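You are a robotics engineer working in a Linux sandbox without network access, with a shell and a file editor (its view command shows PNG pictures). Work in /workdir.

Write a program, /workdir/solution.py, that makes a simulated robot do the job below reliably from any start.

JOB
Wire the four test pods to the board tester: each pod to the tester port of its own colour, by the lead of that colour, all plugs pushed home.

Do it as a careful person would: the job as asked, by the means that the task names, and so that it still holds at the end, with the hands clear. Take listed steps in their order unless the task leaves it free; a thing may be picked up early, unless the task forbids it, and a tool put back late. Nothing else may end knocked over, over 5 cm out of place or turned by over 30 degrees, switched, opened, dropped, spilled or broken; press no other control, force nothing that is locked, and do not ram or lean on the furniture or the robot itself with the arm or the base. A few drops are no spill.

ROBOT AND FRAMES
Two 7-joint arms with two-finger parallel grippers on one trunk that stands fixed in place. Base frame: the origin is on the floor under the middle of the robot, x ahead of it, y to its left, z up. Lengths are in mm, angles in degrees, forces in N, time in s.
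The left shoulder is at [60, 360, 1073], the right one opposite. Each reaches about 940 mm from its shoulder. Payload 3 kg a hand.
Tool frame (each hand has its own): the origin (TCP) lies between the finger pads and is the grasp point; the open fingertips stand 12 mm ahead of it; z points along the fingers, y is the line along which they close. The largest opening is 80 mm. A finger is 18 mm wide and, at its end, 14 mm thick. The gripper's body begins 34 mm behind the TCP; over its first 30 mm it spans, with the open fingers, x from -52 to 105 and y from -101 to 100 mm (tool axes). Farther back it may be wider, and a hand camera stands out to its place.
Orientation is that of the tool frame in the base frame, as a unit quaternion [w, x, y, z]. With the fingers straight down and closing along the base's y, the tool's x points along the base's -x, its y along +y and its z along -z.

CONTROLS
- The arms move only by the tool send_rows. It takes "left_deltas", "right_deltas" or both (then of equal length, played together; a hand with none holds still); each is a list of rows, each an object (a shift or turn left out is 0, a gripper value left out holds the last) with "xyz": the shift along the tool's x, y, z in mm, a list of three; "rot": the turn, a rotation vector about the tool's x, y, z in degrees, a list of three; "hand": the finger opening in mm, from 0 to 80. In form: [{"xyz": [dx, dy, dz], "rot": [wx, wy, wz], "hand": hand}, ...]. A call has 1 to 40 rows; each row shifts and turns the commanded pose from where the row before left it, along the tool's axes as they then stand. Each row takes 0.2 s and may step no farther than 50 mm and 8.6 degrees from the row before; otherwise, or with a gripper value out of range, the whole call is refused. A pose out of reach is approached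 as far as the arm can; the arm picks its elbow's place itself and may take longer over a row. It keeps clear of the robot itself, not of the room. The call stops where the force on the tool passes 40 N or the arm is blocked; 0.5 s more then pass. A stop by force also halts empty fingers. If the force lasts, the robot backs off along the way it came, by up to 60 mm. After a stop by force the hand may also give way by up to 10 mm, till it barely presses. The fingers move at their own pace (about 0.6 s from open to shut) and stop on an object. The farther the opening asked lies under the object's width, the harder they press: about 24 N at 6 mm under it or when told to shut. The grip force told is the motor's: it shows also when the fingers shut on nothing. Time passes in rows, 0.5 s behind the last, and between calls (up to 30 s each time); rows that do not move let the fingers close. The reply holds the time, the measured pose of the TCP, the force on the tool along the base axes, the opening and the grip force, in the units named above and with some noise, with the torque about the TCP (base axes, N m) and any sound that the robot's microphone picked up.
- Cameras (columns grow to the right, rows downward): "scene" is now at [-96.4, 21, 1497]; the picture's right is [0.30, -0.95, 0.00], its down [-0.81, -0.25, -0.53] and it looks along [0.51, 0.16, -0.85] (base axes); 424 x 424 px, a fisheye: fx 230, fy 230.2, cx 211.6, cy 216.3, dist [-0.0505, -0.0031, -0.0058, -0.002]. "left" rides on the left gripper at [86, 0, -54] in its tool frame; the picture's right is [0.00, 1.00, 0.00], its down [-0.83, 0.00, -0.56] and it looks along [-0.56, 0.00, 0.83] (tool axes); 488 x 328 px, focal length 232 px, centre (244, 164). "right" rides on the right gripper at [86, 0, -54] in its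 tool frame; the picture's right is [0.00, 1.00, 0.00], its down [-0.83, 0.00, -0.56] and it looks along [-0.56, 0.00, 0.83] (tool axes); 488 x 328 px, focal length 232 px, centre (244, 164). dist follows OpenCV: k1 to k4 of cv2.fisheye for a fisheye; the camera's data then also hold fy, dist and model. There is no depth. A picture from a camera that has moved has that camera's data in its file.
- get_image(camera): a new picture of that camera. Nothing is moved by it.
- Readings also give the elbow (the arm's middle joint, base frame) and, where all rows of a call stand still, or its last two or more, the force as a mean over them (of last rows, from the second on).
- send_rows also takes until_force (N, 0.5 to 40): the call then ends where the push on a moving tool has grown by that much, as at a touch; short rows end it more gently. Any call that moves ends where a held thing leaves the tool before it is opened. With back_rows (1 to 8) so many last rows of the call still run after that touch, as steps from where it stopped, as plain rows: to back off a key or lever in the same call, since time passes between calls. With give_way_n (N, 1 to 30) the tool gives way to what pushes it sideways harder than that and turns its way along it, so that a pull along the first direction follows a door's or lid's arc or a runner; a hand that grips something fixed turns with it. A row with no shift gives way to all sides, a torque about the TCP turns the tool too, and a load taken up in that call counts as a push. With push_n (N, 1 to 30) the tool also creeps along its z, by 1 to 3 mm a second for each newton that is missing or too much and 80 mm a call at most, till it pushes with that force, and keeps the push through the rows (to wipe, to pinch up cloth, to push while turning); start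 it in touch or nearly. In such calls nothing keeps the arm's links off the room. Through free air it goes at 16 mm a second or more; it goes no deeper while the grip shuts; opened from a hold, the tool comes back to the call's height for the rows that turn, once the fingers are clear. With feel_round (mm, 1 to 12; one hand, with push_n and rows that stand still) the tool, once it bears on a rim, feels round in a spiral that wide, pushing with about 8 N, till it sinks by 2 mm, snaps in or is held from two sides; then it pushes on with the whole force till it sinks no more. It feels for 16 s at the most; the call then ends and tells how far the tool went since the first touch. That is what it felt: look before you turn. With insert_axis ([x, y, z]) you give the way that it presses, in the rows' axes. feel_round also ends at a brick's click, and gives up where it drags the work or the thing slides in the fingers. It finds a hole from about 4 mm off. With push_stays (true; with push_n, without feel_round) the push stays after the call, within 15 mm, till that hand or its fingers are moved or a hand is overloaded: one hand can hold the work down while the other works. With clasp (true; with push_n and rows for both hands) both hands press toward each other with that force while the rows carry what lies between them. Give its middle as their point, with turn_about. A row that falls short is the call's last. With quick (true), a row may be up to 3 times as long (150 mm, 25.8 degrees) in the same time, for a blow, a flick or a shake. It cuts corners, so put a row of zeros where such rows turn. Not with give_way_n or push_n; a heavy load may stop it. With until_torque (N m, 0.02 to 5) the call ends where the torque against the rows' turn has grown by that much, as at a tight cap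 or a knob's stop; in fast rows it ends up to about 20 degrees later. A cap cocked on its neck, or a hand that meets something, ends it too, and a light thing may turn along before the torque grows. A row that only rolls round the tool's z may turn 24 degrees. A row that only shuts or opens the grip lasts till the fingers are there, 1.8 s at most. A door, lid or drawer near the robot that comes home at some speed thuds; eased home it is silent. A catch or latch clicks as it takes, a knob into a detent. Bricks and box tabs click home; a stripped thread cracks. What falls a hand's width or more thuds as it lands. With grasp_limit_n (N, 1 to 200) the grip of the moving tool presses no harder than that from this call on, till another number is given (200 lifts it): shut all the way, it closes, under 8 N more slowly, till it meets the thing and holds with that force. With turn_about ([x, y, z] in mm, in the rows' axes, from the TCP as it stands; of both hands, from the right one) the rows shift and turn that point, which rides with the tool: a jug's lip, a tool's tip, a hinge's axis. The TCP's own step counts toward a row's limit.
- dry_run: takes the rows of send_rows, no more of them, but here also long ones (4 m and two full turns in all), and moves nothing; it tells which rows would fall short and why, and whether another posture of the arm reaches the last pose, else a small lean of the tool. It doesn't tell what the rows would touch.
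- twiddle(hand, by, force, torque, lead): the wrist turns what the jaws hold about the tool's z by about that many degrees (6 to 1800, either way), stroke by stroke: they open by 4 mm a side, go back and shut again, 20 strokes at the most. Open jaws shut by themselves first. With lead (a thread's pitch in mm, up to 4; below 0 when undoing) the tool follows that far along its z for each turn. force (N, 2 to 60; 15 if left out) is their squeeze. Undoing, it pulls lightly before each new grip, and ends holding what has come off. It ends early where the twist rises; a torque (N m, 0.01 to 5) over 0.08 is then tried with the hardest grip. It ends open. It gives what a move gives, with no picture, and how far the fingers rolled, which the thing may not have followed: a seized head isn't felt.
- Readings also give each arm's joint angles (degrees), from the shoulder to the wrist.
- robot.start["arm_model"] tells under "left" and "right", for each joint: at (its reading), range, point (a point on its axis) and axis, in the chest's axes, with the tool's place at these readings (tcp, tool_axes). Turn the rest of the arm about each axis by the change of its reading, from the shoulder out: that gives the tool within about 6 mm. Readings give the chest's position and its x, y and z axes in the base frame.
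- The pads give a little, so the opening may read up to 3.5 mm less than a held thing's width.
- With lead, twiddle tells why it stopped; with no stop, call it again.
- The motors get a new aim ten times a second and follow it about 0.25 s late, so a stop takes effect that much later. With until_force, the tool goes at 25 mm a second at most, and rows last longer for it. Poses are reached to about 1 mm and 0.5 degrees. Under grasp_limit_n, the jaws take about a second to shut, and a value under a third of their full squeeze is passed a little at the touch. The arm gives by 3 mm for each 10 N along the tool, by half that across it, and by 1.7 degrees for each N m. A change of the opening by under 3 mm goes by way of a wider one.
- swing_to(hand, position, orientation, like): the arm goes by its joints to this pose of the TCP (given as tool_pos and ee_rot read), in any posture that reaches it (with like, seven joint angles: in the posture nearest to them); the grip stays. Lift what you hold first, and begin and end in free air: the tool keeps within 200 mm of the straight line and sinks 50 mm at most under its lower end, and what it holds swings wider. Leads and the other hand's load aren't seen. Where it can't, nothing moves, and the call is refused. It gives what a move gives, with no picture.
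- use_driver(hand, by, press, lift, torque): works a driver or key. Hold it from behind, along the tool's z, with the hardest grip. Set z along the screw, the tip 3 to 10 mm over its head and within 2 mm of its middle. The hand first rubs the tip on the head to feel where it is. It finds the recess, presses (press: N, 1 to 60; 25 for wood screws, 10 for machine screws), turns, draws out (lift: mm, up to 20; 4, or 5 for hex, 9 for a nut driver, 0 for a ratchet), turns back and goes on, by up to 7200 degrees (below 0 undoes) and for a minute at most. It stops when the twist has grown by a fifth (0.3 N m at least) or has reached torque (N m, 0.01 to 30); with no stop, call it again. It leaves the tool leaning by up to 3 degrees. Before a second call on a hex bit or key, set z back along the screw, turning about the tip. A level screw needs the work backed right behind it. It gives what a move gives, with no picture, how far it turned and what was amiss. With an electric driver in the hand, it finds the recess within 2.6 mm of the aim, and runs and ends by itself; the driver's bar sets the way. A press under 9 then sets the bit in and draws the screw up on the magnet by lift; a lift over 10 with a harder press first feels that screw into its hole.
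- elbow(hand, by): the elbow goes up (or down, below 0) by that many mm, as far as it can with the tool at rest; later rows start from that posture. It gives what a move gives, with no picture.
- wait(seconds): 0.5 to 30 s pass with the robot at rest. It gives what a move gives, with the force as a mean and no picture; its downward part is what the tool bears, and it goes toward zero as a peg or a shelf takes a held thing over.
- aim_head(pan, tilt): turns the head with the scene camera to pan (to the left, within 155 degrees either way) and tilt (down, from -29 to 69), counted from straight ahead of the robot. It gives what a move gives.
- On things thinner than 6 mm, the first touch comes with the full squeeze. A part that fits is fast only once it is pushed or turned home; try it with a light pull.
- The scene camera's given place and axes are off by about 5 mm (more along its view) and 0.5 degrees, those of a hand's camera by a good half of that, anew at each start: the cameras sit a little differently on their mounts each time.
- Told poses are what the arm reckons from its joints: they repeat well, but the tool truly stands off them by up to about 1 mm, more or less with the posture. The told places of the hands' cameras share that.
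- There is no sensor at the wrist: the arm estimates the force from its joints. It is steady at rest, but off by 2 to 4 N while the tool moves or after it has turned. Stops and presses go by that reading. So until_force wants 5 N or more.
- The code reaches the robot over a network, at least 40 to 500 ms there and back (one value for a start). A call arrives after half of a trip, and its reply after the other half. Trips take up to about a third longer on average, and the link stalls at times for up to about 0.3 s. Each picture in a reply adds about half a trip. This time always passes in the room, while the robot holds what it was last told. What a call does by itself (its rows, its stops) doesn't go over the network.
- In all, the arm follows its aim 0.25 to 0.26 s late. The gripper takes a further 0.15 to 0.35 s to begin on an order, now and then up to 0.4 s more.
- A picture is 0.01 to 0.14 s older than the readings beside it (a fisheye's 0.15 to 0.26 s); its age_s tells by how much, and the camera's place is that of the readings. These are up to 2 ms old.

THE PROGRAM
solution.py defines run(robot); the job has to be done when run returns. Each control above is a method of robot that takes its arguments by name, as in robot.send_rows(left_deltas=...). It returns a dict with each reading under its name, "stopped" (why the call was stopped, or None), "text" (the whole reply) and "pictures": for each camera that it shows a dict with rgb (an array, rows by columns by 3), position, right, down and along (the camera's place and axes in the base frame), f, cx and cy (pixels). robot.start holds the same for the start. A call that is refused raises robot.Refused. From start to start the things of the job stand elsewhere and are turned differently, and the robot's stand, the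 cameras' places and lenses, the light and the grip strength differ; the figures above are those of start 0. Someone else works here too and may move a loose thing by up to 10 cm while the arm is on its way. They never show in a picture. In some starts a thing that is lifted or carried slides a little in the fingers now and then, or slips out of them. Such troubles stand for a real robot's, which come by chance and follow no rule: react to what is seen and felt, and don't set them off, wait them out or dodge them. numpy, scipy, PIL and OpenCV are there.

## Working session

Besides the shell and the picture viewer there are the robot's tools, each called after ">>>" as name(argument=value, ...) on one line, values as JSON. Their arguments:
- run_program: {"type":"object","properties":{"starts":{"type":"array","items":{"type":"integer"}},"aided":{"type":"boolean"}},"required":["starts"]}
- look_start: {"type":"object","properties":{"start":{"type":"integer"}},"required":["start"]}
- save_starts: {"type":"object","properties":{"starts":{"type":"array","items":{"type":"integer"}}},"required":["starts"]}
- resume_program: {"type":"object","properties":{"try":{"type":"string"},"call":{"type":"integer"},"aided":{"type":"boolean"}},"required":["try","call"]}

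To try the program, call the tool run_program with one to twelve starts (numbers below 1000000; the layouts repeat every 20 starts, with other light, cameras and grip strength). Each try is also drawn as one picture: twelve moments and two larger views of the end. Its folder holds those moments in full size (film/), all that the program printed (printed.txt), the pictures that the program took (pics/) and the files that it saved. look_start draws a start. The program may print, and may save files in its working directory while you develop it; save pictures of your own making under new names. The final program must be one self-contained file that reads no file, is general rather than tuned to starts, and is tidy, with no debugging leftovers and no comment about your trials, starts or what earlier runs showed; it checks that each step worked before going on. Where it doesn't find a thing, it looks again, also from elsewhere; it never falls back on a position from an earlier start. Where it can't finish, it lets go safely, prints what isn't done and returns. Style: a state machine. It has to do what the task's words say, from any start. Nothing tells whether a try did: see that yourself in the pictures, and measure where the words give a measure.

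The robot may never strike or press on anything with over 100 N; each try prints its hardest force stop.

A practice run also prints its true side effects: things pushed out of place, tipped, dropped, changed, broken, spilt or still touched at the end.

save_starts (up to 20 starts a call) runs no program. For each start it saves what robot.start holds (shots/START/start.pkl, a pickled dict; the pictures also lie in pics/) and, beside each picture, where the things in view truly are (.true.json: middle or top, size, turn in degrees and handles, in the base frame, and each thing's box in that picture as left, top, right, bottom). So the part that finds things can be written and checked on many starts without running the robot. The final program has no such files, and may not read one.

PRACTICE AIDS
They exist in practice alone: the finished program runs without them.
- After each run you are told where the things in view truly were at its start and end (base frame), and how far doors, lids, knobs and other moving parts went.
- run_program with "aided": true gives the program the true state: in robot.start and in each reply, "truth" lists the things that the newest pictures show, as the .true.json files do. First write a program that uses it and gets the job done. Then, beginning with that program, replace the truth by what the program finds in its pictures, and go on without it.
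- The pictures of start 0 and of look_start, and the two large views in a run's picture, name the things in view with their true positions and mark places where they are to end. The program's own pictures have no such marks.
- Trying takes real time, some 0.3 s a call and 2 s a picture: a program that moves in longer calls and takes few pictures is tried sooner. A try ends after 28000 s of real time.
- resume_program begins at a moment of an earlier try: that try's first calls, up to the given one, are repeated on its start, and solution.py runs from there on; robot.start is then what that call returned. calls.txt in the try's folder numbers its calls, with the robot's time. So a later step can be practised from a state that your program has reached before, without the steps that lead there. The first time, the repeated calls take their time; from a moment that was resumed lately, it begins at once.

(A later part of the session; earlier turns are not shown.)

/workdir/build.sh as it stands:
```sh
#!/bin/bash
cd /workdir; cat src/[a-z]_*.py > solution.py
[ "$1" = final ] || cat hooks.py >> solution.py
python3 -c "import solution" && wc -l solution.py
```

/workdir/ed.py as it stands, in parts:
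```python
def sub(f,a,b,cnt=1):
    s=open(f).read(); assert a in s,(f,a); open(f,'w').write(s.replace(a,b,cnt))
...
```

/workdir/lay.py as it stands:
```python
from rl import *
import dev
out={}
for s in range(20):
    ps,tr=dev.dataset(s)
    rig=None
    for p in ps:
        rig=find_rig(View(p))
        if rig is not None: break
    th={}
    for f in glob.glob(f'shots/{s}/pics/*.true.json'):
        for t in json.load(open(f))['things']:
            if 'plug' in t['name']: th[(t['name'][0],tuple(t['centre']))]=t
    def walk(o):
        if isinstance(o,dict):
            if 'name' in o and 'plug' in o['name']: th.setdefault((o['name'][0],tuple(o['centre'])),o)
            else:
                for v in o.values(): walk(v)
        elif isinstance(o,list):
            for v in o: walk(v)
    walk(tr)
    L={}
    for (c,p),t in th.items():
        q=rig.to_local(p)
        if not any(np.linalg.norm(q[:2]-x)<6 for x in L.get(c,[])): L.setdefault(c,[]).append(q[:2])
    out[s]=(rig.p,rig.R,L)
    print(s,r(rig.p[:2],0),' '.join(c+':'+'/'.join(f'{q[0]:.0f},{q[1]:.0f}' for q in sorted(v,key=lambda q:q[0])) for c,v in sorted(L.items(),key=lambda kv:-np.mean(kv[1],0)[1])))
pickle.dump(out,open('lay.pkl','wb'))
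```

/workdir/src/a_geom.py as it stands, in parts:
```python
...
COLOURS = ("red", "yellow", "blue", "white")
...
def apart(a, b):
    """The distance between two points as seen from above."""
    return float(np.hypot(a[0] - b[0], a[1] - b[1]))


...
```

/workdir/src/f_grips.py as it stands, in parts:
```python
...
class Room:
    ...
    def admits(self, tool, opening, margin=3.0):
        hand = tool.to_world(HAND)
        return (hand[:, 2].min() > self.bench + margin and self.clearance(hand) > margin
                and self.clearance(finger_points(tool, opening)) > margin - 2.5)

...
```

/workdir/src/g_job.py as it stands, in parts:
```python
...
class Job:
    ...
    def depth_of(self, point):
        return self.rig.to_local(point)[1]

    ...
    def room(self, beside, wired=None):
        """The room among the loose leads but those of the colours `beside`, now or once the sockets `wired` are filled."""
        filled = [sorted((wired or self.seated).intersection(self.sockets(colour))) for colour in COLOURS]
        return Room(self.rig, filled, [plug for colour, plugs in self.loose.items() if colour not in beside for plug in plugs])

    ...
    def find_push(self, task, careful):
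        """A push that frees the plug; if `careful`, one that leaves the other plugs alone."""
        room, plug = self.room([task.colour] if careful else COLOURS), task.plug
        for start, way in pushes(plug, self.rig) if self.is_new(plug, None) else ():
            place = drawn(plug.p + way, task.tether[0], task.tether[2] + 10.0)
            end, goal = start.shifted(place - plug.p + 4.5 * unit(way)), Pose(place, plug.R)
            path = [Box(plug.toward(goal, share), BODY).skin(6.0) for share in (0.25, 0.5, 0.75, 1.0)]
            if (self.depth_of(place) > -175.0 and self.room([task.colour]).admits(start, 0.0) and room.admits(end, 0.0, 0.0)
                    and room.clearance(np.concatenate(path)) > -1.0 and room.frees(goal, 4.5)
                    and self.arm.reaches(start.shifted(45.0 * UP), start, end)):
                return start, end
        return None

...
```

```bash
cd /workdir; cat src/b_rig.py src/d_bench.py; cat sm.sh; cat ed.py; cat dry.py
```

```text
# ---------------------------------------------------------------- the rig

# Sockets in the rig's frame: x along the row, y away from the robot, z up from the bench.
SOCKETS = np.array([[x, 0.0, 22.0] if abs(x) > 100 else [x, 9.0, 28.0]
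                    for x in (-190.0, -132.0, -48.0, -16.0, 16.0, 48.0, 132.0, 190.0)])
SLOT = (12.8, 5.4)


def dark_spots(view):
    """Small dark spots that are bright all round: what sockets look like from afar."""
    value = cv2.GaussianBlur(view.rgb.max(axis=2), (0, 0), 0.7)
    closed = cv2.morphologyEx(value, cv2.MORPH_CLOSE, cv2.getStructuringElement(cv2.MORPH_ELLIPSE, (9, 9)))
    depth = cv2.GaussianBlur((closed - value) / (closed + 30.0), (0, 0), 1.0)
    rows, columns = np.nonzero((depth == ndimage.maximum_filter(depth, 7)) & (depth > 0.1))
    spots = np.stack([columns, rows], axis=1).astype(float)
    if len(spots) == 0:
        return spots
    angles = np.linspace(0, 2 * np.pi, 16, endpoint=False)
    ring = sample(value, spots[:, None] + 6.5 * np.stack([np.cos(angles), np.sin(angles)], axis=1))
    rise = (np.quantile(ring, 0.1, axis=1) - value[rows, columns]) / (np.median(ring, axis=1) + 30.0)
    best = np.argsort(-rise)[:30]
    return spots[best[rise[best] > 0.1]]


def find_rig(view):
    """The rig's frame from the pattern of its sockets in one picture, or None."""
    spots = dark_spots(view)
    rays = view.rays(spots) if len(spots) else np.zeros((0, 3))
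    spots, rays = spots[rays[:, 2] < -0.3], rays[rays[:, 2] < -0.3]
    if len(spots) < 6:
        return None
    slopes = rays / -rays[:, 2:]
    tree = cKDTree(spots)
    best = (0.0, None, None)
    for (i, j), (a, b) in itertools.product(itertools.product((0, 1), (6, 7)),
                                            itertools.permutations(range(len(spots)), 2)):
        drop = (SOCKETS[j, 0] - SOCKETS[i, 0]) / np.linalg.norm(slopes[b] - slopes[a])
        along = unit(slopes[b] - slopes[a])
        axes = np.stack([along, np.cross(UP, along), UP], axis=1)
        rig = Pose(view.camera.p + drop * slopes[a] - axes @ SOCKETS[i], axes)
        if not 200 < drop < 800 or rig.p[:2] @ axes[:2, 1] < 0:
            continue
        miss, nearest = tree.query(view.project(rig.to_world(SOCKETS)))
        score = np.clip(1 - (miss / 3.0) ** 2, 0, 1).sum()
        if score > best[0]:
            best = (score, rig, (miss < 3.0, spots[nearest]))
    score, rig, match = best
    if score < 5.0:
        return None
    found, pixels = match

    def moved(x):
        return rig @ small_move([*x[:3], 0, 0, x[3]])

    fit = least_squares(lambda x: (view.project(moved(x).to_world(SOCKETS)) - pixels)[found].ravel(), np.zeros(4))
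    return moved(fit.x)


def find_slot(view, guess, axes, reach):
    """The pixel of the middle of the slot that lies within `reach` of `guess`, or None."""
    step, half = 0.25, np.array([10.0, 6.5])
    sight = unit(view.camera.p - guess)
    blur = 0.8 * np.linalg.norm(view.camera.p - guess) / view.f
    if sight[2] < 0.25:
        return None
    xs, ys = (np.arange(-h - reach, h + reach + step / 2, step) for h in half)
    pixels = view.project(guess + xs[None, :, None] * axes[:, 0] + ys[:, None, None] * axes[:, 1])
    if not view.holds(pixels).all():
        return None
    patch = sample(view.rgb.max(axis=2), pixels)
    tx, ty = (np.arange(-h, h + step / 2, step) for h in half)
    slot = (abs(tx)[None, :] < SLOT[0] / 2) & (abs(ty)[:, None] < SLOT[1] / 2)
    template = cv2.GaussianBlur(1 - slot.astype(np.float32), (0, 0), blur / step)
    match = cv2.matchTemplate(patch, template, cv2.TM_CCOEFF_NORMED)
    row, column = np.unravel_index(match.argmax(), match.shape)
    if match[row, column] < 0.8 or not (0 < row < match.shape[0] - 1 and 0 < column < match.shape[1] - 1):
        return None

    def peak(a, b, c):
        return 0.5 * (a - c) / min(a - 2 * b + c, -1e-9)

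    dx = (column + peak(*match[row, column - 1:column + 2])) * step - reach
    dy = (row + peak(*match[row - 1:row + 2, column])) * step - reach
    return view.project(guess + dx * axes[:, 0] + dy * axes[:, 1])


def calibrate(views, rig):
    """Fits the rig's frame and the error of the camera's mount to the slots in all views.
    Returns the frame, the mount and how often each socket was seen."""
    x = np.zeros(10)

    def unpack(x):
        return rig @ small_move([*x[:3], 0, 0, x[3]]), small_move(x[4:])

    def misses(x):
        frame, mount = unpack(x)
        places, out = frame.to_world(SOCKETS), [x[4:7] / 10.0, x[7:] / 1.0]
        for view, indices, pixels in seen:
            view.correct(mount)
            out.append((view.project(places[indices]) - pixels).ravel())
        return np.concatenate(out)

    for reach in (11.0, 4.0):
        frame, mount = unpack(x)
        seen, counts = [], np.zeros(len(SOCKETS), int)
        for view in views:
            view.correct(mount)
            slots = [find_slot(view, place, frame.R, reach) for place in frame.to_world(SOCKETS)]
            indices = [i for i, slot in enumerate(slots) if slot is not None]
            if indices:
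                seen.append((view, indices, np.array([slots[i] for i in indices])))
                counts[indices] += 1
        x = least_squares(misses, x, loss="soft_l1", f_scale=0.5).x
    spread = float(np.median(abs(misses(x))))
    frame, mount = unpack(x)
    for view in views:
        view.correct(mount)
    return frame, mount, counts, spread


# ---------------------------------------------------------------- the bench from above

class Plan:
    """The bench round the rig as seen from above, put together from several views."""
    STEP = 1.25
    X, Y = np.arange(-380.0, 480.0, STEP), np.arange(-280.0, 70.0, STEP)

    def __init__(self, views, rig, height):
        local = np.stack([*np.meshgrid(self.X, self.Y), np.full((len(self.Y), len(self.X)), height)], axis=-1)
        self.rig, self.points = rig, rig.to_world(local)
        self.on_rig = (abs(local[..., 0]) < PLATE[0] + 3) & (local[..., 1] > PLATE[1] - 3)
        self.rgb = np.zeros(local.shape, np.float32)
        nearest = np.full(local.shape[:2], np.inf)
        for view in views:
            distance = np.linalg.norm(self.points - view.camera.p, axis=-1)
            coarse = visible(view, self.points[::4, ::4]).astype(np.uint8)
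            free = cv2.resize(cv2.erode(coarse, np.ones((3, 3))), distance.shape[::-1], interpolation=cv2.INTER_NEAREST) > 0
            better = free & (distance < nearest)
            self.rgb[better] = sample(view.rgb, view.project(self.points))[better]
            nearest[better] = distance[better]
        self.seen = np.isfinite(nearest)
        self.maps = {colour: self.colour_map(colour) for colour in COLOURS}
        self.others = {colour: np.max([self.maps[other] for other in COLOURS if other != colour], axis=0).astype(np.float32)
                       for colour in COLOURS}

    def colour_map(self, colour):
        rgb = cv2.GaussianBlur(self.rgb, (0, 0), 0.6)
        score = likeness(rgb, colour)
        if colour == "white":
            red = np.where(self.seen, rgb[..., 0], 255)
            ground = cv2.morphologyEx(red, cv2.MORPH_OPEN, np.ones((27, 27), np.uint8))
            score = score * ramp((red + 8) / (ground + 8), 1.2, 1.6)
        return score * (self.seen & ~self.on_rig)

    def cell(self, point):
        return np.unravel_index(np.linalg.norm(self.points[..., :2] - point[:2], axis=-1).argmin(), self.seen.shape)

    def lumps(self, colour):
        """Places and directions of patches of a colour that are about as big as a plug."""
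        mask = (self.maps[colour] > 0.45).astype(np.uint8)
        disc = cv2.getStructuringElement(cv2.MORPH_ELLIPSE, (7, 7))
        labels, count = ndimage.label(cv2.morphologyEx(mask, cv2.MORPH_OPEN, disc))
        depth = cv2.distanceTransform(mask, cv2.DIST_L2, 5)
        for label in range(1, count + 1):
            points, inside = self.points[labels == label], depth[labels == label]
            if 150 < len(points) * self.STEP ** 2 < 1800 and inside.max() * self.STEP < 15:
                middle = np.average(points, axis=0, weights=np.maximum(inside - 0.6 * inside.max(), 0))
                near = points[np.linalg.norm(points - middle, axis=1) < 25]
                yield middle, level(np.linalg.svd(near - near.mean(axis=0), full_matrices=False)[2][0])

    def clutter(self, colour, points):
        """How much of the bench under these points is covered by leads of other colours."""
        local = self.rig.to_local(points)
        return float(sample(self.others[colour], (local[None, :, :2] - [self.X[0], self.Y[0]]) / self.STEP).mean())

    def buried(self, colour, plugs):
        """For what length other leads lie on this one."""
        cells = self.trace(colour, *(plug.to_world(TAIL_END) for plug in plugs))
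        return float(np.clip(self.others[colour][cells] - self.maps[colour][cells], 0, 1).sum()) * self.STEP

    def trace(self, colour, start, end):
        """The cells along a lead's cable between two points."""
        cost = (1.0 + 30.0 * (1 - self.maps[colour]) ** 2).ravel()
        index = np.arange(cost.size).reshape(self.seen.shape)
        pairs = [(index[:, :-1], index[:, 1:], 1.0), (index[:-1], index[1:], 1.0),
                 (index[:-1, :-1], index[1:, 1:], 1.41), (index[:-1, 1:], index[1:, :-1], 1.41)]
        a, b = (np.concatenate([pair[k].ravel() for pair in pairs]) for k in (0, 1))
        length = np.concatenate([np.full(pair[0].size, pair[2]) for pair in pairs])
        graph = sparse.csr_matrix((length * (cost[a] + cost[b]), (a, b)), shape=(cost.size, cost.size))
        before = csgraph.dijkstra(graph, directed=False, indices=index[self.cell(start)], return_predecessors=True)[1]
        path = [index[self.cell(end)]]
        while before[path[-1]] >= 0:
            path.append(before[path[-1]])
        return np.unravel_index(path, self.seen.shape)


PLATE = (226.0, -19.0)
ON_BENCH = (8.0, 8.0, 1.5, 6.0, 5.0, 25.0)


def colour_share(views, plug, colour):
    """How much of the plug's body and sleeve shows the colour."""
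    inner = [[x, y, 0.0] for x in (-10, -3, 3, 10) for y in (-3, 3)] + [[x, 0.0, 0.0] for x in (-17, -19, -21, -23)]
    points, shares = plug.to_world(inner), []
    for view in views:
        keep = visible(view, points)
        if keep.any():
            shares.append(likeness(sample(view.rgb, view.project(points[keep])[None])[0], colour))
    return float(np.concatenate(shares).mean()) if shares else 0.0


def best_plug(views, place, direction, colour, bench):
    """The plug that best explains a coloured patch, and how well it does."""
    best = (None, 0.0)
    for heading, on_edge in itertools.product((direction, -direction), (False, True)):
        guess = lying(at_height(place, bench), heading, on_edge)
        plug, found = fit_plug(views, guess, colour, ON_BENCH)
        score = found * colour_share(views, plug, colour) * (0.92 if on_edge else 1.0)
        if score > best[1]:
            best = (plug, score)
    return best


def find_plugs(views, plan, colour, bench, wanted):
    """The loose plugs of one colour, at most as many as wanted."""
    found = []
    for place, direction in plan.lumps(colour) if wanted else ():
        near = sorted((view for view in views if visible(view, place)), key=lambda view: np.linalg.norm(view.camera.p - place))
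        plug, score = best_plug(near[:3], place, direction, colour, bench)
        if score > 0.3:
            found.append((score, plug))
    found.sort(key=lambda item: -item[0])
    return [plug for _, plug in found[:wanted]]


def refit(views, guess, colour, slack, shifts=(0.0,)):
    """The plug near a guess, tried at several shifts along its length, and how well it fits."""
    fits = [fit_plug(views, guess @ small_move([shift, 0, 0, 0, 0, 0]), colour, slack) for shift in shifts]
    return max(((plug, found * colour_share(views, plug, colour)) for plug, found in fits), key=lambda fit: fit[1])
#!/bin/bash
# sm.sh RUN pattern : filtered printed output
for d in /workdir/runs/$1*/; do echo "== $(basename $d)"; grep -E "${2:-^[a-z]|held|CHOOSE>|insert_axis|FINISH}" $d/trace.txt | grep -v "^not done" | cut -c1-${3:-150} | sed 's/stopped in row . (right hand)//; s/.push_n., .insert_axis.//; s/tcp in plug//'; done
def sub(f,a,b,cnt=1):
    s=open(f).read(); assert a in s,(f,a); open(f,'w').write(s.replace(a,b,cnt))
def between(f,a,b,new):
    s=open(f).read(); i=s.index(a); j=s.index(b,i+1) if b else len(s); open(f,'w').write(s[:i]+new+s[j:])
A,B,C,D,E,F,G=('src/'+n+'.py' for n in ('a_geom','b_rig','c_plug','d_bench','e_arm','f_grips','g_job'))
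# offline: first decisions of CHOOSE on recorded scans
from rl import *
class Fake:
    Refused=KeyError
    def __init__(s,R): s.start=R.start; s.start['pictures']['right']['rgb']=np.zeros((328,488,3))
    def dry_run(s,**k): return {}
def job(R,p,seated=()):
    j=Job(Fake(R)); j.rig,j.colours=R.rig,R.names; j.seated=set(seated); j.views_from=lambda row:R.v[p-2:p+1]; j.arm.aim=R.v[p].tool
    return j
if __name__=='__main__':
  for n in sys.argv[1:]:
    R=Run(n); p=int([l for l in open(R.d+'trace.txt') if l.startswith('SURVEY')][0].split()[2][1:])+3
    j=job(R,p); t0=time.time(); st=j.choose(); t=j.task
    print(n,j.order,st.name,t.colour,t.socket,R.pl(t.plug),t.grip,'prep' if t.wired is not None else '',f'{time.time()-t0:.1f}s')
    print('    preps',[(x.colour,r(R.rig.to_local(x.plug.p)[:2],0)) for x in j.preparations(j.order)])
    if t.grip:
        j.arm.aim=t.grip.on(t.plug,j.bench); t.grip=t.grip.straight(); t0=time.time(); print('    place',R.pl(j.find_place()),f'{time.time()-t0:.1f}s')
    else: print('    push',r((t.push[1].p-t.push[0].p)@R.rig.R))
```

```bash
cd /workdir; cat src/c_plug.py
```

```text
# ---------------------------------------------------------------- shapes

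@dataclass
class Box:
    pose: Pose
    half: np.ndarray

    @staticmethod
    def between(frame, low, high):
        low, high = np.array(low, float), np.array(high, float)
        return Box(frame @ Pose((low + high) / 2, np.eye(3)), abs(high - low) / 2)

    def distance(self, points):
        """The distance of points from the box, below 0 inside it."""
        q = abs(self.pose.to_local(points)) - self.half
        return np.linalg.norm(np.maximum(q, 0), axis=-1) + np.minimum(q.max(axis=-1), 0)

    def hides(self, eye, points):
        """Whether the box stands between the eye and each point."""
        start = self.pose.to_local(eye)
        way = self.pose.to_local(points) - start + 1e-9
        a, b = (-self.half - start) / way, (self.half - start) / way
        enter, leave = np.minimum(a, b).max(axis=-1), np.maximum(a, b).min(axis=-1)
        return (enter < leave) & (enter < 1) & (leave > 0)

    def skin(self, step):
        """Points on the surface."""
        grids = [np.linspace(-h, h, int(np.ceil(2 * h / step)) + 1) for h in self.half]
        q = np.stack(np.meshgrid(*grids), axis=-1).reshape(-1, 3)
        return self.pose.to_world(q[(abs(q) >= self.half - 1e-6).any(axis=1)])


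ORIGIN = Pose(np.zeros(3), np.eye(3))

# A plug's frame lies in the middle of its body: x toward the tip, y across its width.
BODY = np.array([14.0, 8.5, 5.5])
ROUNDING = 1.2
TIP = Box.between(ORIGIN, (14.0, -6.0, -2.25), (23.0, 6.0, 2.25))
TIP_END = np.array([23.0, 0.0, 0.0])
TAIL_END = np.array([-24.0, 0.0, 0.0])
SLEEVE_RADII = (3.6, 2.5)


def finger_boxes(tool, opening):
    """The fingers as a camera sees them."""
    boxes = []
    for side in (-1, 1):
        inner = opening / 2 + 0.8
        for near, far, reach, z0, z1 in ((0, 15, 10.5, -10.5, 10.5), (5, 21, 12, -20, -9), (9, 27, 13, -40, -20)):
            boxes.append(Box.between(tool, (-reach, side * (inner + near), z0), (reach, side * (inner + far), z1)))
    return boxes


def visible(view, points):
    free = view.holds(view.project(points)) & (view.camera.to_local(points)[..., 2] > 10)
    for box in finger_boxes(view.tool, view.opening):
        free &= ~box.hides(view.camera.p, points)
    return free


# ---------------------------------------------------------------- colours

def ramp(x, low, high):
    return np.clip((x - low) / (high - low), 0.0, 1.0)


def likeness(rgb, colour):
    """From 0 to 1, how well white-balanced pixels fit a colour, whatever their brightness."""
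    r, g, b = np.moveaxis(np.log(rgb + 8.0), -1, 0)
    if colour == "red":
        return ramp(r - np.maximum(g, b), 0.15, 0.45) * ramp(g - b, 0.45, 0.25)
    if colour == "yellow":
        return ramp(np.minimum(r, g) - b, 0.15, 0.4) * ramp(r - g, -0.2, -0.08) * ramp(r - g, 0.55, 0.35)
    if colour == "blue":
        return ramp(b - g, 0.03, 0.25) * ramp(b - r, 0.15, 0.4)
    return ramp(g - r, 0.3, 0.14) * ramp(r - g, 0.25, 0.12) * ramp(abs(b - (r + g) / 2), 0.32, 0.18)


def surround(view, place, axes):
    """The colour of the patch round a socket."""
    offsets = np.array([[x, y, 0.0] for x in (-10, -5, 0, 5, 10) for y in (-9, 9)]) @ axes.T
    if not visible(view, place + offsets).all() or unit(view.camera.p - place)[2] < 0.5:
        return None
    return np.median(sample(view.rgb, view.project(place + offsets)[None])[0], axis=0)


def read_colours(views, rig):
    """The colour of each socket, and the gains that make the white ones neutral."""
    patches = []
    for place in rig.to_world(SOCKETS):
        seen = [c for c in (surround(view, place, rig.R) for view in views) if c is not None]
        if not seen:
            return None, None
        seen.sort(key=lambda c: c.min())
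        patches.append(np.median(seen[:max(1, len(seen) // 2)], axis=0))
    patches = np.array(patches)
    white = patches[np.argsort(patches.max(axis=1) / (patches.min(axis=1) + 8))[:2]].mean(axis=0)
    gains = (white.mean() / white).astype(np.float32)
    names = [max(COLOURS, key=lambda colour: likeness(patch * gains, colour)) for patch in patches]
    on_tester = abs(SOCKETS[:, 0]) < 100
    for group in (on_tester, ~on_tester):
        if sorted(np.array(names)[group]) != sorted(COLOURS):
            return None, None
    return names, gains


# ---------------------------------------------------------------- a plug's pose

def box_edges(half, rounding, eye):
    """Points on the edges of a rounded box that face the eye (in the box's frame).
    Yields them with the edge's direction, the outward direction and whether it is outline."""
    for axis in range(3):
        i, j = (axis + 1) % 3, (axis + 2) % 3
        length = half[axis] - rounding - 0.8
        for si, sj in itertools.product((-1, 1), repeat=2):
            facing = (si * eye[i] > half[i] - rounding, sj * eye[j] > half[j] - rounding)
            if not any(facing):
                continue
            points = np.zeros((max(2, int(length)), 3))
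            points[:, axis] = np.linspace(-length, length, len(points))
            points[:, i], points[:, j] = si * (half[i] - rounding), sj * (half[j] - rounding)
            along, out = np.eye(3)[axis], unit(si * np.eye(3)[i] + sj * np.eye(3)[j])
            if not all(facing):
                side = unit(np.cross(along, eye - points[0]))
                out = side * np.sign(side @ out)
            yield points + rounding * out, along, out, not all(facing)


def plug_edges(eye):
    """The edge points of a plug that an eye (in the plug's frame) sees: places, directions,
    outward directions and kinds (0: coloured outline, 1: fold in the body, 2: metal tip)."""
    body, core = Box(ORIGIN, BODY + 0.3), Box.between(ORIGIN, (-24, -4.2, -4.2), (-14.5, 4.2, 4.2))
    blade = Box(TIP.pose, TIP.half + [-0.4, 0.8, 0.8])
    parts = []
    for points, along, out, outline in box_edges(BODY, ROUNDING, eye):
        beyond = points + 60 * unit(points - eye)
        keep = ~core.hides(eye, beyond) & ~blade.hides(eye, points)
        parts.append((points[keep], along, out, 0 if outline else 1))
    for points, along, out, outline in box_edges(TIP.half, 0.3, eye - TIP.pose.p):
        points = points + TIP.pose.p
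        if outline:
            parts.append((points[~body.hides(eye, points) & (points[:, 0] > 15) & ((points[:, 0] < 20.5) | (along[0] == 0))], along, out, 2))
    for sign in (-1, 1):
        out = sign * unit(np.cross([1.0, 0, 0], eye))
        share = np.linspace(0.2, 0.9, 4)[:, None]
        points = [-BODY[0], 0, 0] + share * [-10.0, 0, 0] + out * (SLEEVE_RADII[0] + share * np.diff(SLEEVE_RADII))
        parts.append((points[~body.hides(eye, points + 60 * unit(points - eye))], np.array([1.0, 0, 0]), out, 0))
    counts = [len(part[0]) for part in parts]
    return (np.concatenate([part[0] for part in parts]),
            *(np.repeat([part[k] for part in parts], counts, axis=0) for k in (1, 2, 3)))


EDGE_STEPS = np.arange(-12.0, 12.01, 0.25)


def edge_evidence(view, plug, colour):
    """For the plug's edge points in one view: how strongly an edge shows at each step along
    their normals, and how a small move of the plug shifts them along these normals."""
    points, along, out, kinds = plug_edges(plug.to_local(view.camera.p))
    keep = visible(view, plug.to_world(points))
    if keep.sum() < 8:
        return None
    points, along, out, kinds = points[keep], along[keep], out[keep], kinds[keep]
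    pixels = view.project(plug.to_world(points))
    tangent = view.project(plug.to_world(points + along)) - pixels
    normal = unit(tangent[:, ::-1] * [1, -1])
    normal *= np.where(((view.project(plug.to_world(points + out)) - pixels) * normal).sum(1) < 0, -1, 1)[:, None]
    line = pixels[:, None] + EDGE_STEPS[None, :, None] * normal[:, None]
    rgb = np.mean([sample(view.rgb, line + k * tangent[:, None]) for k in (-0.7, 0, 0.7)], axis=0)
    rgb = ndimage.gaussian_filter1d(rgb, 2.0, axis=1)
    strength = np.linalg.norm(np.gradient(rgb, axis=1), axis=2) * 4
    own = likeness(rgb, colour)
    inside, outside = (ndimage.shift(own, (0, k), order=0, mode="nearest") for k in (7, -7))
    gate = np.where(kinds[:, None] == 0, (0.1 + 0.9 * inside) * (1 - (0.4 if colour == "white" else 0.75) * outside),
                    np.where(kinds[:, None] == 1, 0.5 * inside * outside, 0.6))
    scale = 0.08 * (np.median(rgb[kinds == 0, len(EDGE_STEPS) // 2 - 8].max(axis=1)) if (kinds == 0).any() else 100) + 2
    peaks = strength >= ndimage.maximum_filter1d(strength, 3, axis=1)
    evidence = np.where(peaks, gate * strength ** 2 / (strength ** 2 + scale ** 2), 0.0)
    slopes = np.stack([((view.project((plug @ small_move(0.1 * step)).to_world(points)) - pixels) * normal).sum(1) / 0.1
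                       for step in np.eye(6)], axis=1)
    return evidence, slopes, kinds, view.f / np.linalg.norm(plug.p - view.camera.p)


def fit_plug(views, guess, colour, slack, reach=3.0):
    """Draws the plug's model onto the edges in the views, starting within `reach` of them.
    `slack` tells how far it may stray from the guess: along, then about its own axes.
    Returns the pose and the share of its outline that was found."""
    plug, found = guess, 0.0
    for width in (reach, reach * 0.7, reach * 0.5, reach * 0.35, 0.6, 0.4, 0.3):
        offset = guess.inverse() @ plug
        strayed = np.concatenate([offset.p, np.degrees(Rotation.from_matrix(offset.R).as_rotvec())])
        rows, aims, outline = [np.diag(1 / np.array(slack, float))], [-strayed / slack], []
        for view in views:
            result = edge_evidence(view, plug, colour)
            if result is None:
                continue
            evidence, slopes, kinds, pixels_per_mm = result
            sigma = max(width * pixels_per_mm, 0.7)
            weights = evidence * np.exp(-0.5 * (EDGE_STEPS / sigma) ** 2)
            total = weights.sum(axis=1)
            trust = np.sqrt(np.minimum(total, 1.0)) / (1.5 * sigma)
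            rows.append(slopes * trust[:, None])
            aims.append(weights @ EDGE_STEPS / (total + 1e-9) * trust)
            outline.append(np.minimum(total / np.where(kinds == 2, 0.6, 1.0), 1.0)[kinds != 1])
        if not outline:
            return guess, 0.0
        plug = plug @ small_move(np.linalg.lstsq(np.vstack(rows), np.concatenate(aims), rcond=None)[0])
        found = float(np.concatenate(outline).mean())
    return plug, found


def lying(place, heading, on_edge=False):
    """The pose of a plug that lies on the bench at `place`, flat or on its narrow side."""
    axes = np.stack([heading, np.cross(UP, heading), UP], axis=1)
    return Pose(place + UP * BODY[1 if on_edge else 2], axes @ turn([1, 0, 0], 90 if on_edge else 0))
```

```bash
cd /workdir; cat > e.py <<'EOF'
from ed import *
sub(G,'''        room, plug = self.room([task.colour] if careful else COLOURS), task.plug
''','''        room, plug = self.room([task.colour] if careful else COLOURS, task.wired), task.plug
        least = 0.0 if task.wired is None else task.tether[1] - 20.0
''')
sub(G,'''            if (self.depth_of(place) > -175.0 and self.room([task.colour]).admits(start, 0.0) and room.admits(end, 0.0, 0.0)
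''','''            if (self.depth_of(place) > -175.0 and apart(place, task.tether[0]) > least
                    and self.room([task.colour]).admits(start, 0.0) and room.admits(end, 0.0, 0.0)
''')
EOF
python3 e.py && ./build.sh && python3 lay.py | head -60; ls runs | tail -20
```

```text
1486 solution.py
0 [549.0, 164.0] y:-78,-69/263,-46 b:-205,-51/135,-73 r:-223,-92/117,-127 w:-227,-166/115,-171
1 [587.0, 133.0] b:-224,-78/117,-60 y:-90,-99/250,-75 r:-155,-124/186,-152 w:-55,-175/285,-135
2 [619.0, 27.0] b:-178,-50/163,-67 y:-177,-87/162,-98 w:-74,-170/256,-92 r:-155,-124/182,-143
3 [623.0, 91.0] b:-220,-97/117,-60 y:-89,-107/247,-107 r:-91,-138/249,-158 w:-159,-183/182,-173
4 [592.0, 125.0] b:-225,-64/116,-63 y:-66,-83/275,-66 r:-175,-148/166,-141 w:-138,-181/204,-184
5 [693.0, 94.0] b:-201,-61/139,-70 y:-83,-75/257,-82 r:-136,-122/205,-128 w:-164,-184/177,-174
6 [551.0, 94.0] b:-231,-48/110,-54 y:-134,-101/207,-87 r:-211,-139/130,-126 w:-172,-186/169,-181
7 [588.0, 61.0] b:-198,-100/140,-60 r:-58,-68/276,-115 y:-202,-140/136,-99 w:-131,-193/209,-178
8 [732.0, 58.0] b:-210,-65/128,-47 y:-89,-67/250,-71 r:-152,-130/189,-132 w:-176,-171/165,-187
9 [589.0, 60.0] b:-194,-87/148,-68 w:-59,-164/271,-84 r:-211,-130/128,-157 y:-121,-157/212,-161
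10 [586.0, 57.0] y:-74,-33/258,-105 b:-232,-79/107,-73 r:-137,-131/203,-147 w:-172,-174/169,-186
11 [691.0, 20.0] b:-200,-63/141,-60 y:-108,-104/232,-84 r:-189,-142/152,-130 w:-108,-167/232,-141
12 [690.0, 16.0] y:-71,-47/268,-40 b:-196,-104/144,-73 r:-145,-141/195,-120 w:-219,-185/122,-185
13 [659.0, 58.0] b:-203,-49/139,-47 y:-90,-72/251,-52 r:-212,-130/130,-129 w:-83,-178/258,-158
14 [588.0, 58.0] b:-137,-61/204,-58 y:-186,-95/155,-106 r:-226,-136/113,-150 w:-56,-177/277,-123
15 [624.0, 161.0] b:-124,-45/217,-43 y:-167,-81/173,-89 w:-109,-150/232,-142 r:-189,-173/150,-134
16 [590.0, 58.0] b:-183,-56/158,-56 y:-164,-90/177,-90 w:-102,-168/237,-135 r:-180,-134/157,-172
17 [590.0, 134.0] b:-189,-54/152,-55 y:-161,-95/181,-93 r:-139,-146/201,-130 w:-203,-188/137,-188
18 [624.0, 163.0] b:-223,-48/118,-43 y:-162,-90/179,-87 r:-180,-134/160,-126 w:-135,-180/206,-170
19 [583.0, 58.0] b:-175,-46/167,-44 y:-124,-56/216,-84 r:-227,-87/112,-130 w:-118,-184/222,-168
019_start40
019_start46
020_start37
021_start37
022_start1
023_start1
024_start1
025_start1
026_start1
027_start1
028_start1
029_start1
030_start1
031_start2
032_start2
033_start1
034_start10
034_start13
034_start2
034_start4
```

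>>> run_program(starts=[2,10,13,3], aided=true)

```text
start 2: the program ran to its end; ended at 531 s after 299 calls; force stops 0; side effects: none; picture: runs/035_start2/film.png
truly, at the start (base frame, mm): white lead middle [591.0, -129.0, 763.0]; white plug middle [447.0, -41.0, 765.0], turned -127.0 degrees; white plug middle [735.0, -219.0, 765.0], turned -118.0 degrees; red lead middle [534.0, -77.0, 764.0]; red plug middle [422.0, 49.0, 765.0], turned -136.0 degrees; red plug middle [647.0, -203.0, 765.0], turned -138.0 degrees; yellow lead middle [546.0, -36.0, 763.0]; yellow plug middle [432.0, 90.0, 765.0], turned -138.0 degrees; yellow plug middle [665.0, -157.0, 765.0], turned -133.0 degrees; blue lead middle [573.0, -9.0, 763.0]; blue plug middle [458.0, 117.0, 765.0], turned -138.0 degrees; blue plug middle [687.0, -135.0, 765.0], turned -138.0 degrees; hand brush middle [721.0, 198.0, 799.0], turned 143.0 degrees
truly, at the end (base frame, mm): white lead middle [714.0, -33.0, 879.0]; white plug middle [640.0, 17.0, 803.0], turned -46.0 degrees; white plug middle [757.0, -112.0, 797.0], turned 135.0 degrees; red lead middle [558.0, 114.0, 878.0]; red plug middle [488.0, 156.0, 797.0], turned -45.0 degrees; red plug middle [618.0, 39.0, 802.0], turned 134.0 degrees; yellow lead middle [603.0, 78.0, 872.0]; yellow plug middle [530.0, 115.0, 797.0], turned -45.0 degrees; yellow plug middle [663.0, -6.0, 802.0], turned 135.0 degrees; blue lead middle [674.0, 10.0, 874.0]; blue plug middle [595.0, 63.0, 803.0], turned -46.0 degrees; blue plug middle [716.0, -72.0, 797.0], turned 135.0 degrees; hand brush middle [721.0, 198.0, 799.0], turned 143.0 degrees

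start 10: the program ran to its end; ended at 476 s after 309 calls; force stops 0; side effects: none; picture: runs/035_start10/film.png
truly, at the start (base frame, mm): white lead middle [458.0, -70.0, 763.0]; white plug middle [575.0, -194.0, 765.0], turned -137.0 degrees; red lead middle [512.0, -65.0, 763.0]; red plug middle [627.0, -191.0, 765.0], turned -137.0 degrees; yellow lead middle [595.0, -63.0, 763.0]; yellow plug middle [510.0, 85.0, 765.0], turned -155.0 degrees; yellow plug middle [696.0, -199.0, 765.0], turned -142.0 degrees; blue lead middle [486.0, 44.0, 763.0]; blue plug middle [611.0, -70.0, 766.0], turned -130.0 degrees; hand brush middle [686.0, 234.0, 799.0], turned 143.0 degrees
truly, at the end (base frame, mm): white lead middle [682.0, 2.0, 879.0]; white plug middle [607.0, 53.0, 803.0], turned -45.0 degrees; white plug middle [722.0, -77.0, 797.0], turned 135.0 degrees; red lead middle [519.0, 152.0, 878.0]; red plug middle [453.0, 191.0, 797.0], turned -45.0 degrees; red plug middle [582.0, 75.0, 803.0], turned 135.0 degrees; yellow lead middle [624.0, 47.0, 812.0]; yellow plug middle [515.0, 93.0, 769.0], turned 41.0 degrees; yellow plug middle [632.0, 29.0, 805.0], turned 134.0 degrees; blue lead middle [639.0, 49.0, 873.0]; blue plug middle [559.0, 97.0, 803.0], turned -46.0 degrees; blue plug middle [681.0, -36.0, 797.0], turned 135.0 degrees; hand brush middle [686.0, 234.0, 799.0], turned 143.0 degrees
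unplug: there is no yellow plug in its socket
choose: no yellow plug can be had just now
choose: no yellow plug can be had just now
not done: the yellow pod has no plug
not done: the yellow port of the tester has no plug

start 13: the program ran to its end; ended at 610 s after 353 calls; force stops 0; side effects: none; picture: runs/035_start13/film.png
truly, at the start (base frame, mm): white lead middle [601.0, -122.0, 763.0]; white plug middle [474.0, -9.0, 765.0], turned -132.0 degrees; white plug middle [729.0, -236.0, 765.0], turned -132.0 degrees; red lead middle [538.0, -5.0, 763.0]; red plug middle [417.0, 116.0, 765.0], turned -135.0 degrees; red plug middle [659.0, -125.0, 765.0], turned -135.0 degrees; yellow lead middle [672.0, -42.0, 763.0]; yellow plug middle [544.0, 71.0, 765.0], turned -132.0 degrees; yellow plug middle [799.0, -156.0, 765.0], turned -132.0 degrees; blue lead middle [602.0, 47.0, 763.0]; blue plug middle [481.0, 167.0, 765.0], turned -135.0 degrees; blue plug middle [724.0, -73.0, 765.0], turned -135.0 degrees; hand brush middle [756.0, 234.0, 799.0], turned 143.0 degrees
truly, at the end (base frame, mm): white lead middle [754.0, -22.0, 845.0]; white plug middle [676.0, 52.0, 803.0], turned -45.0 degrees; white plug middle [793.0, -77.0, 797.0], turned 135.0 degrees; red lead middle [591.0, 153.0, 877.0]; red plug middle [524.0, 192.0, 796.0], turned -45.0 degrees; red plug middle [653.0, 75.0, 802.0], turned 135.0 degrees; yellow lead middle [639.0, 114.0, 872.0]; yellow plug middle [565.0, 151.0, 797.0], turned -45.0 degrees; yellow plug middle [698.0, 30.0, 803.0], turned 135.0 degrees; blue lead middle [712.0, 48.0, 874.0]; blue plug middle [631.0, 99.0, 803.0], turned -44.0 degrees; blue plug middle [752.0, -36.0, 797.0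], turned 135.0 degrees; hand brush middle [756.0, 234.0, 799.0], turned 143.0 degrees

start 3: the program ran to its end; ended at 524 s after 360 calls; force stops 0; side effects: none; picture: runs/035_start3/film.png
truly, at the start (base frame, mm): white lead middle [507.0, -40.0, 763.0]; white plug middle [381.0, 75.0, 765.0], turned -132.0 degrees; white plug middle [629.0, -160.0, 765.0], turned -138.0 degrees; red lead middle [577.0, -68.0, 763.0]; red plug middle [461.0, 58.0, 765.0], turned -139.0 degrees; red plug middle [687.0, -197.0, 765.0], turned -148.0 degrees; yellow lead middle [610.0, -32.0, 763.0]; yellow plug middle [484.0, 79.0, 766.0], turned -121.0 degrees; yellow plug middle [722.0, -159.0, 765.0], turned -141.0 degrees; blue lead middle [529.0, 70.0, 763.0]; blue plug middle [399.0, 179.0, 765.0], turned -129.0 degrees; blue plug middle [663.0, -34.0, 766.0], turned -127.0 degrees; hand brush middle [721.0, 269.0, 799.0], turned 143.0 degrees; scorched mouse shell middle [940.0, -50.0, 774.0], turned 107.0 degrees
truly, at the end (base frame, mm): white lead middle [716.0, 40.0, 878.0]; white plug middle [640.0, 88.0, 803.0], turned -45.0 degrees; white plug middle [758.0, -41.0, 797.0], turned 135.0 degrees; red lead middle [569.0, 184.0, 873.0]; red plug middle [488.0, 227.0, 797.0], turned -45.0 degrees; red plug middle [619.0, 110.0, 803.0], turned 134.0 degrees; yellow lead middle [612.0, 97.0, 824.0]; yellow plug middle [530.0, 186.0, 797.0], turned 135.0 degrees; yellow plug middle [663.0, 65.0, 803.0], turned 135.0 degrees; blue lead middle [646.0, 60.0, 818.0]; blue plug middle [595.0, 133.0, 803.0], turned -46.0 degrees; blue plug middle [716.0, -1.0, 797.0], turned 136.0 degrees; hand brush middle [721.0, 269.0, 799.0],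 turned 143.0 degrees
```

```bash
cd /workdir; grep -E "^[a-z]|CHOOSE>|STAGE>|seat |LAY|TOW|UNPLUG|PRESS|insert_axis" runs/035_start10/trace.txt | cut -c1-170
```

```text
CHOOSE>GRIP #26 p12 t40 blue None [106.7, -74.0, 6.0] [96.0, -4.0, 0.0] (30, 0) prep
STAGE>CHOOSE #36 p13 t59 
CHOOSE>GRIP #43 p16 t67 red None [-137.2, -133.1, 5.3] [-93.0, -1.0, -2.0] (30, 0) prep
STAGE>CHOOSE #53 p17 t86 
CHOOSE>GRIP #60 p20 t94 blue 2 [-176.3, -82.1, 4.4] [-90.0, -1.0, -1.0] (30.0, 0.0) 
STAGE>TILT #68 p21 t110 blue 2 [-124.0, -152.0, 5.5] [-90.0, 0.0, 0.0] (30.0, 0.0) 
   #79 ['push_n', 'feel_round', 'insert_axis'] at [-48.4, -2.9, 49.2] off  F [-1.0, 2.0, -0.0] w 16.3 snap stopped in row 2 (right hand): sank
CHOOSE>GRIP #89 p27 t142 blue 6 [191.3, -53.3, 5.4] [69.0, -3.0, -0.0] (30.0, 0.0) 
STAGE>TILT #97 p28 t157 blue 6 [92.0, -160.0, 5.5] [53.0, 0.0, 0.0] (30.0, 0.0) 
   #108 ['push_n', 'feel_round', 'insert_axis'] at [131.6, -11.2, 40.5] off  F [-0.0, 3.0, -0.0] w 16.3 snap stopped in row 2 (right hand): sank
CHOOSE>GRIP #118 p34 t189 red 3 [144.7, -143.4, 5.1] [82.0, -3.0, 2.0] (30.0, 0.0) 
STAGE>TILT #126 p35 t203 red 3 [128.0, -144.0, 5.5] [82.0, 0.0, 0.0] (30.0, 0.0) 
   #137 ['push_n', 'feel_round', 'insert_axis'] at [-16.2, -2.0, 47.4] off  F [-2.0, 1.0, 1.0] w 16.3 snap stopped in row 2 (right hand): sank
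CHOOSE>GRIP #147 p41 t236 red 0 [-205.0, -131.2, 6.2] [-34.0, -2.0, -1.0] (30.0, 0.0) 
STAGE>TILT #155 p42 t249 red 0 [-220.0, -120.0, 5.5] [-34.0, 0.0, 0.0] (30.0, 0.0) 
   #166 ['push_n', 'feel_round', 'insert_axis'] at [-190.3, -11.5, 43.2] off  F [2.0, 1.0, 3.0] w 16.3 snap stopped in row 2 (right hand): sank
CHOOSE>GRIP #176 p48 t280 white 4 [-171.7, -176.8, 5.5] [-91.0, -1.0, 2.0] (50.0, 0.0) 
   #189 ['push_n', 'feel_round', 'insert_axis'] at [15.9, -1.3, 47.5] off  F [-0.0, -0.0, 4.0] w 16.3 snap stopped in row 2 (right hand): sank
CHOOSE>GRIP #199 p55 t319 white 7 [170.3, -179.6, 5.0] [24.0, 0.0, 0.0] (30.0, 0.0) 
STAGE>TILT #207 p56 t331 white 7 [169.0, -178.0, 5.5] [39.0, 0.0, 0.0] (30.0, 0.0) 
   #218 ['push_n', 'feel_round', 'insert_axis'] at [189.7, -12.2, 41.2] off  F [3.0, 1.0, 1.0] w 16.3 snap stopped in row 2 (right hand): sank
CHOOSE>GRIP #228 p62 t362 yellow 5 [258.8, -104.5, 5.0] [85.0, -4.0, 1.0] (30.0, 0.0) 
STAGE>TILT #236 p63 t375 yellow 5 [248.0, -128.0, 5.5] [83.0, 0.0, 0.0] (30.0, 0.0) 
   #247 ['push_n', 'feel_round', 'insert_axis'] at [48.2, -2.9, 46.8] off  F [-1.0, -1.0, 1.0] w 16.3 snap stopped in row 2 (right hand): sank
CHOOSE>UNPLUG #256 p69 t407 
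unplug: there is no yellow plug in its socket
UNPLUG>RECOVER #259 p69 t416 
choose: no yellow plug can be had just now
CHOOSE>RECOVER #277 p76 t438 
choose: no yellow plug can be had just now
CHOOSE>RECOVER #293 p83 t456 
CHOOSE>CHECK #295 p83 t460 
   seat red -190.0 score 0.54 up -0.1 off [0.4, 0.9] tilt [-0.8, -3.4] [(2, 797.0)]
   seat blue -48.0 score 0.56 up -0.4 off [0.1, 0.2] tilt [0.8, -1.0] [(2, 803.0)]
   seat red -16.0 score 0.54 up -0.5 off [-0.4, -0.6] tilt [1.1, 1.4] [(1, 803.0)]
   seat white 16.0 score 0.55 up -0.0 off [0.7, -1.8] tilt [-1.4, 3.5] [(5, 803.0)]
   seat blue 132.0 score 0.51 up -0.3 off [0.6, -0.5] tilt [-0.1, -2.2] [(1, 797.0)]
   seat white 190.0 score 0.6 up -0.3 off [0.6, -0.4] tilt [0.4, -1.1] []
not done: the yellow pod has no plug
not done: the yellow port of the tester has no plug
```

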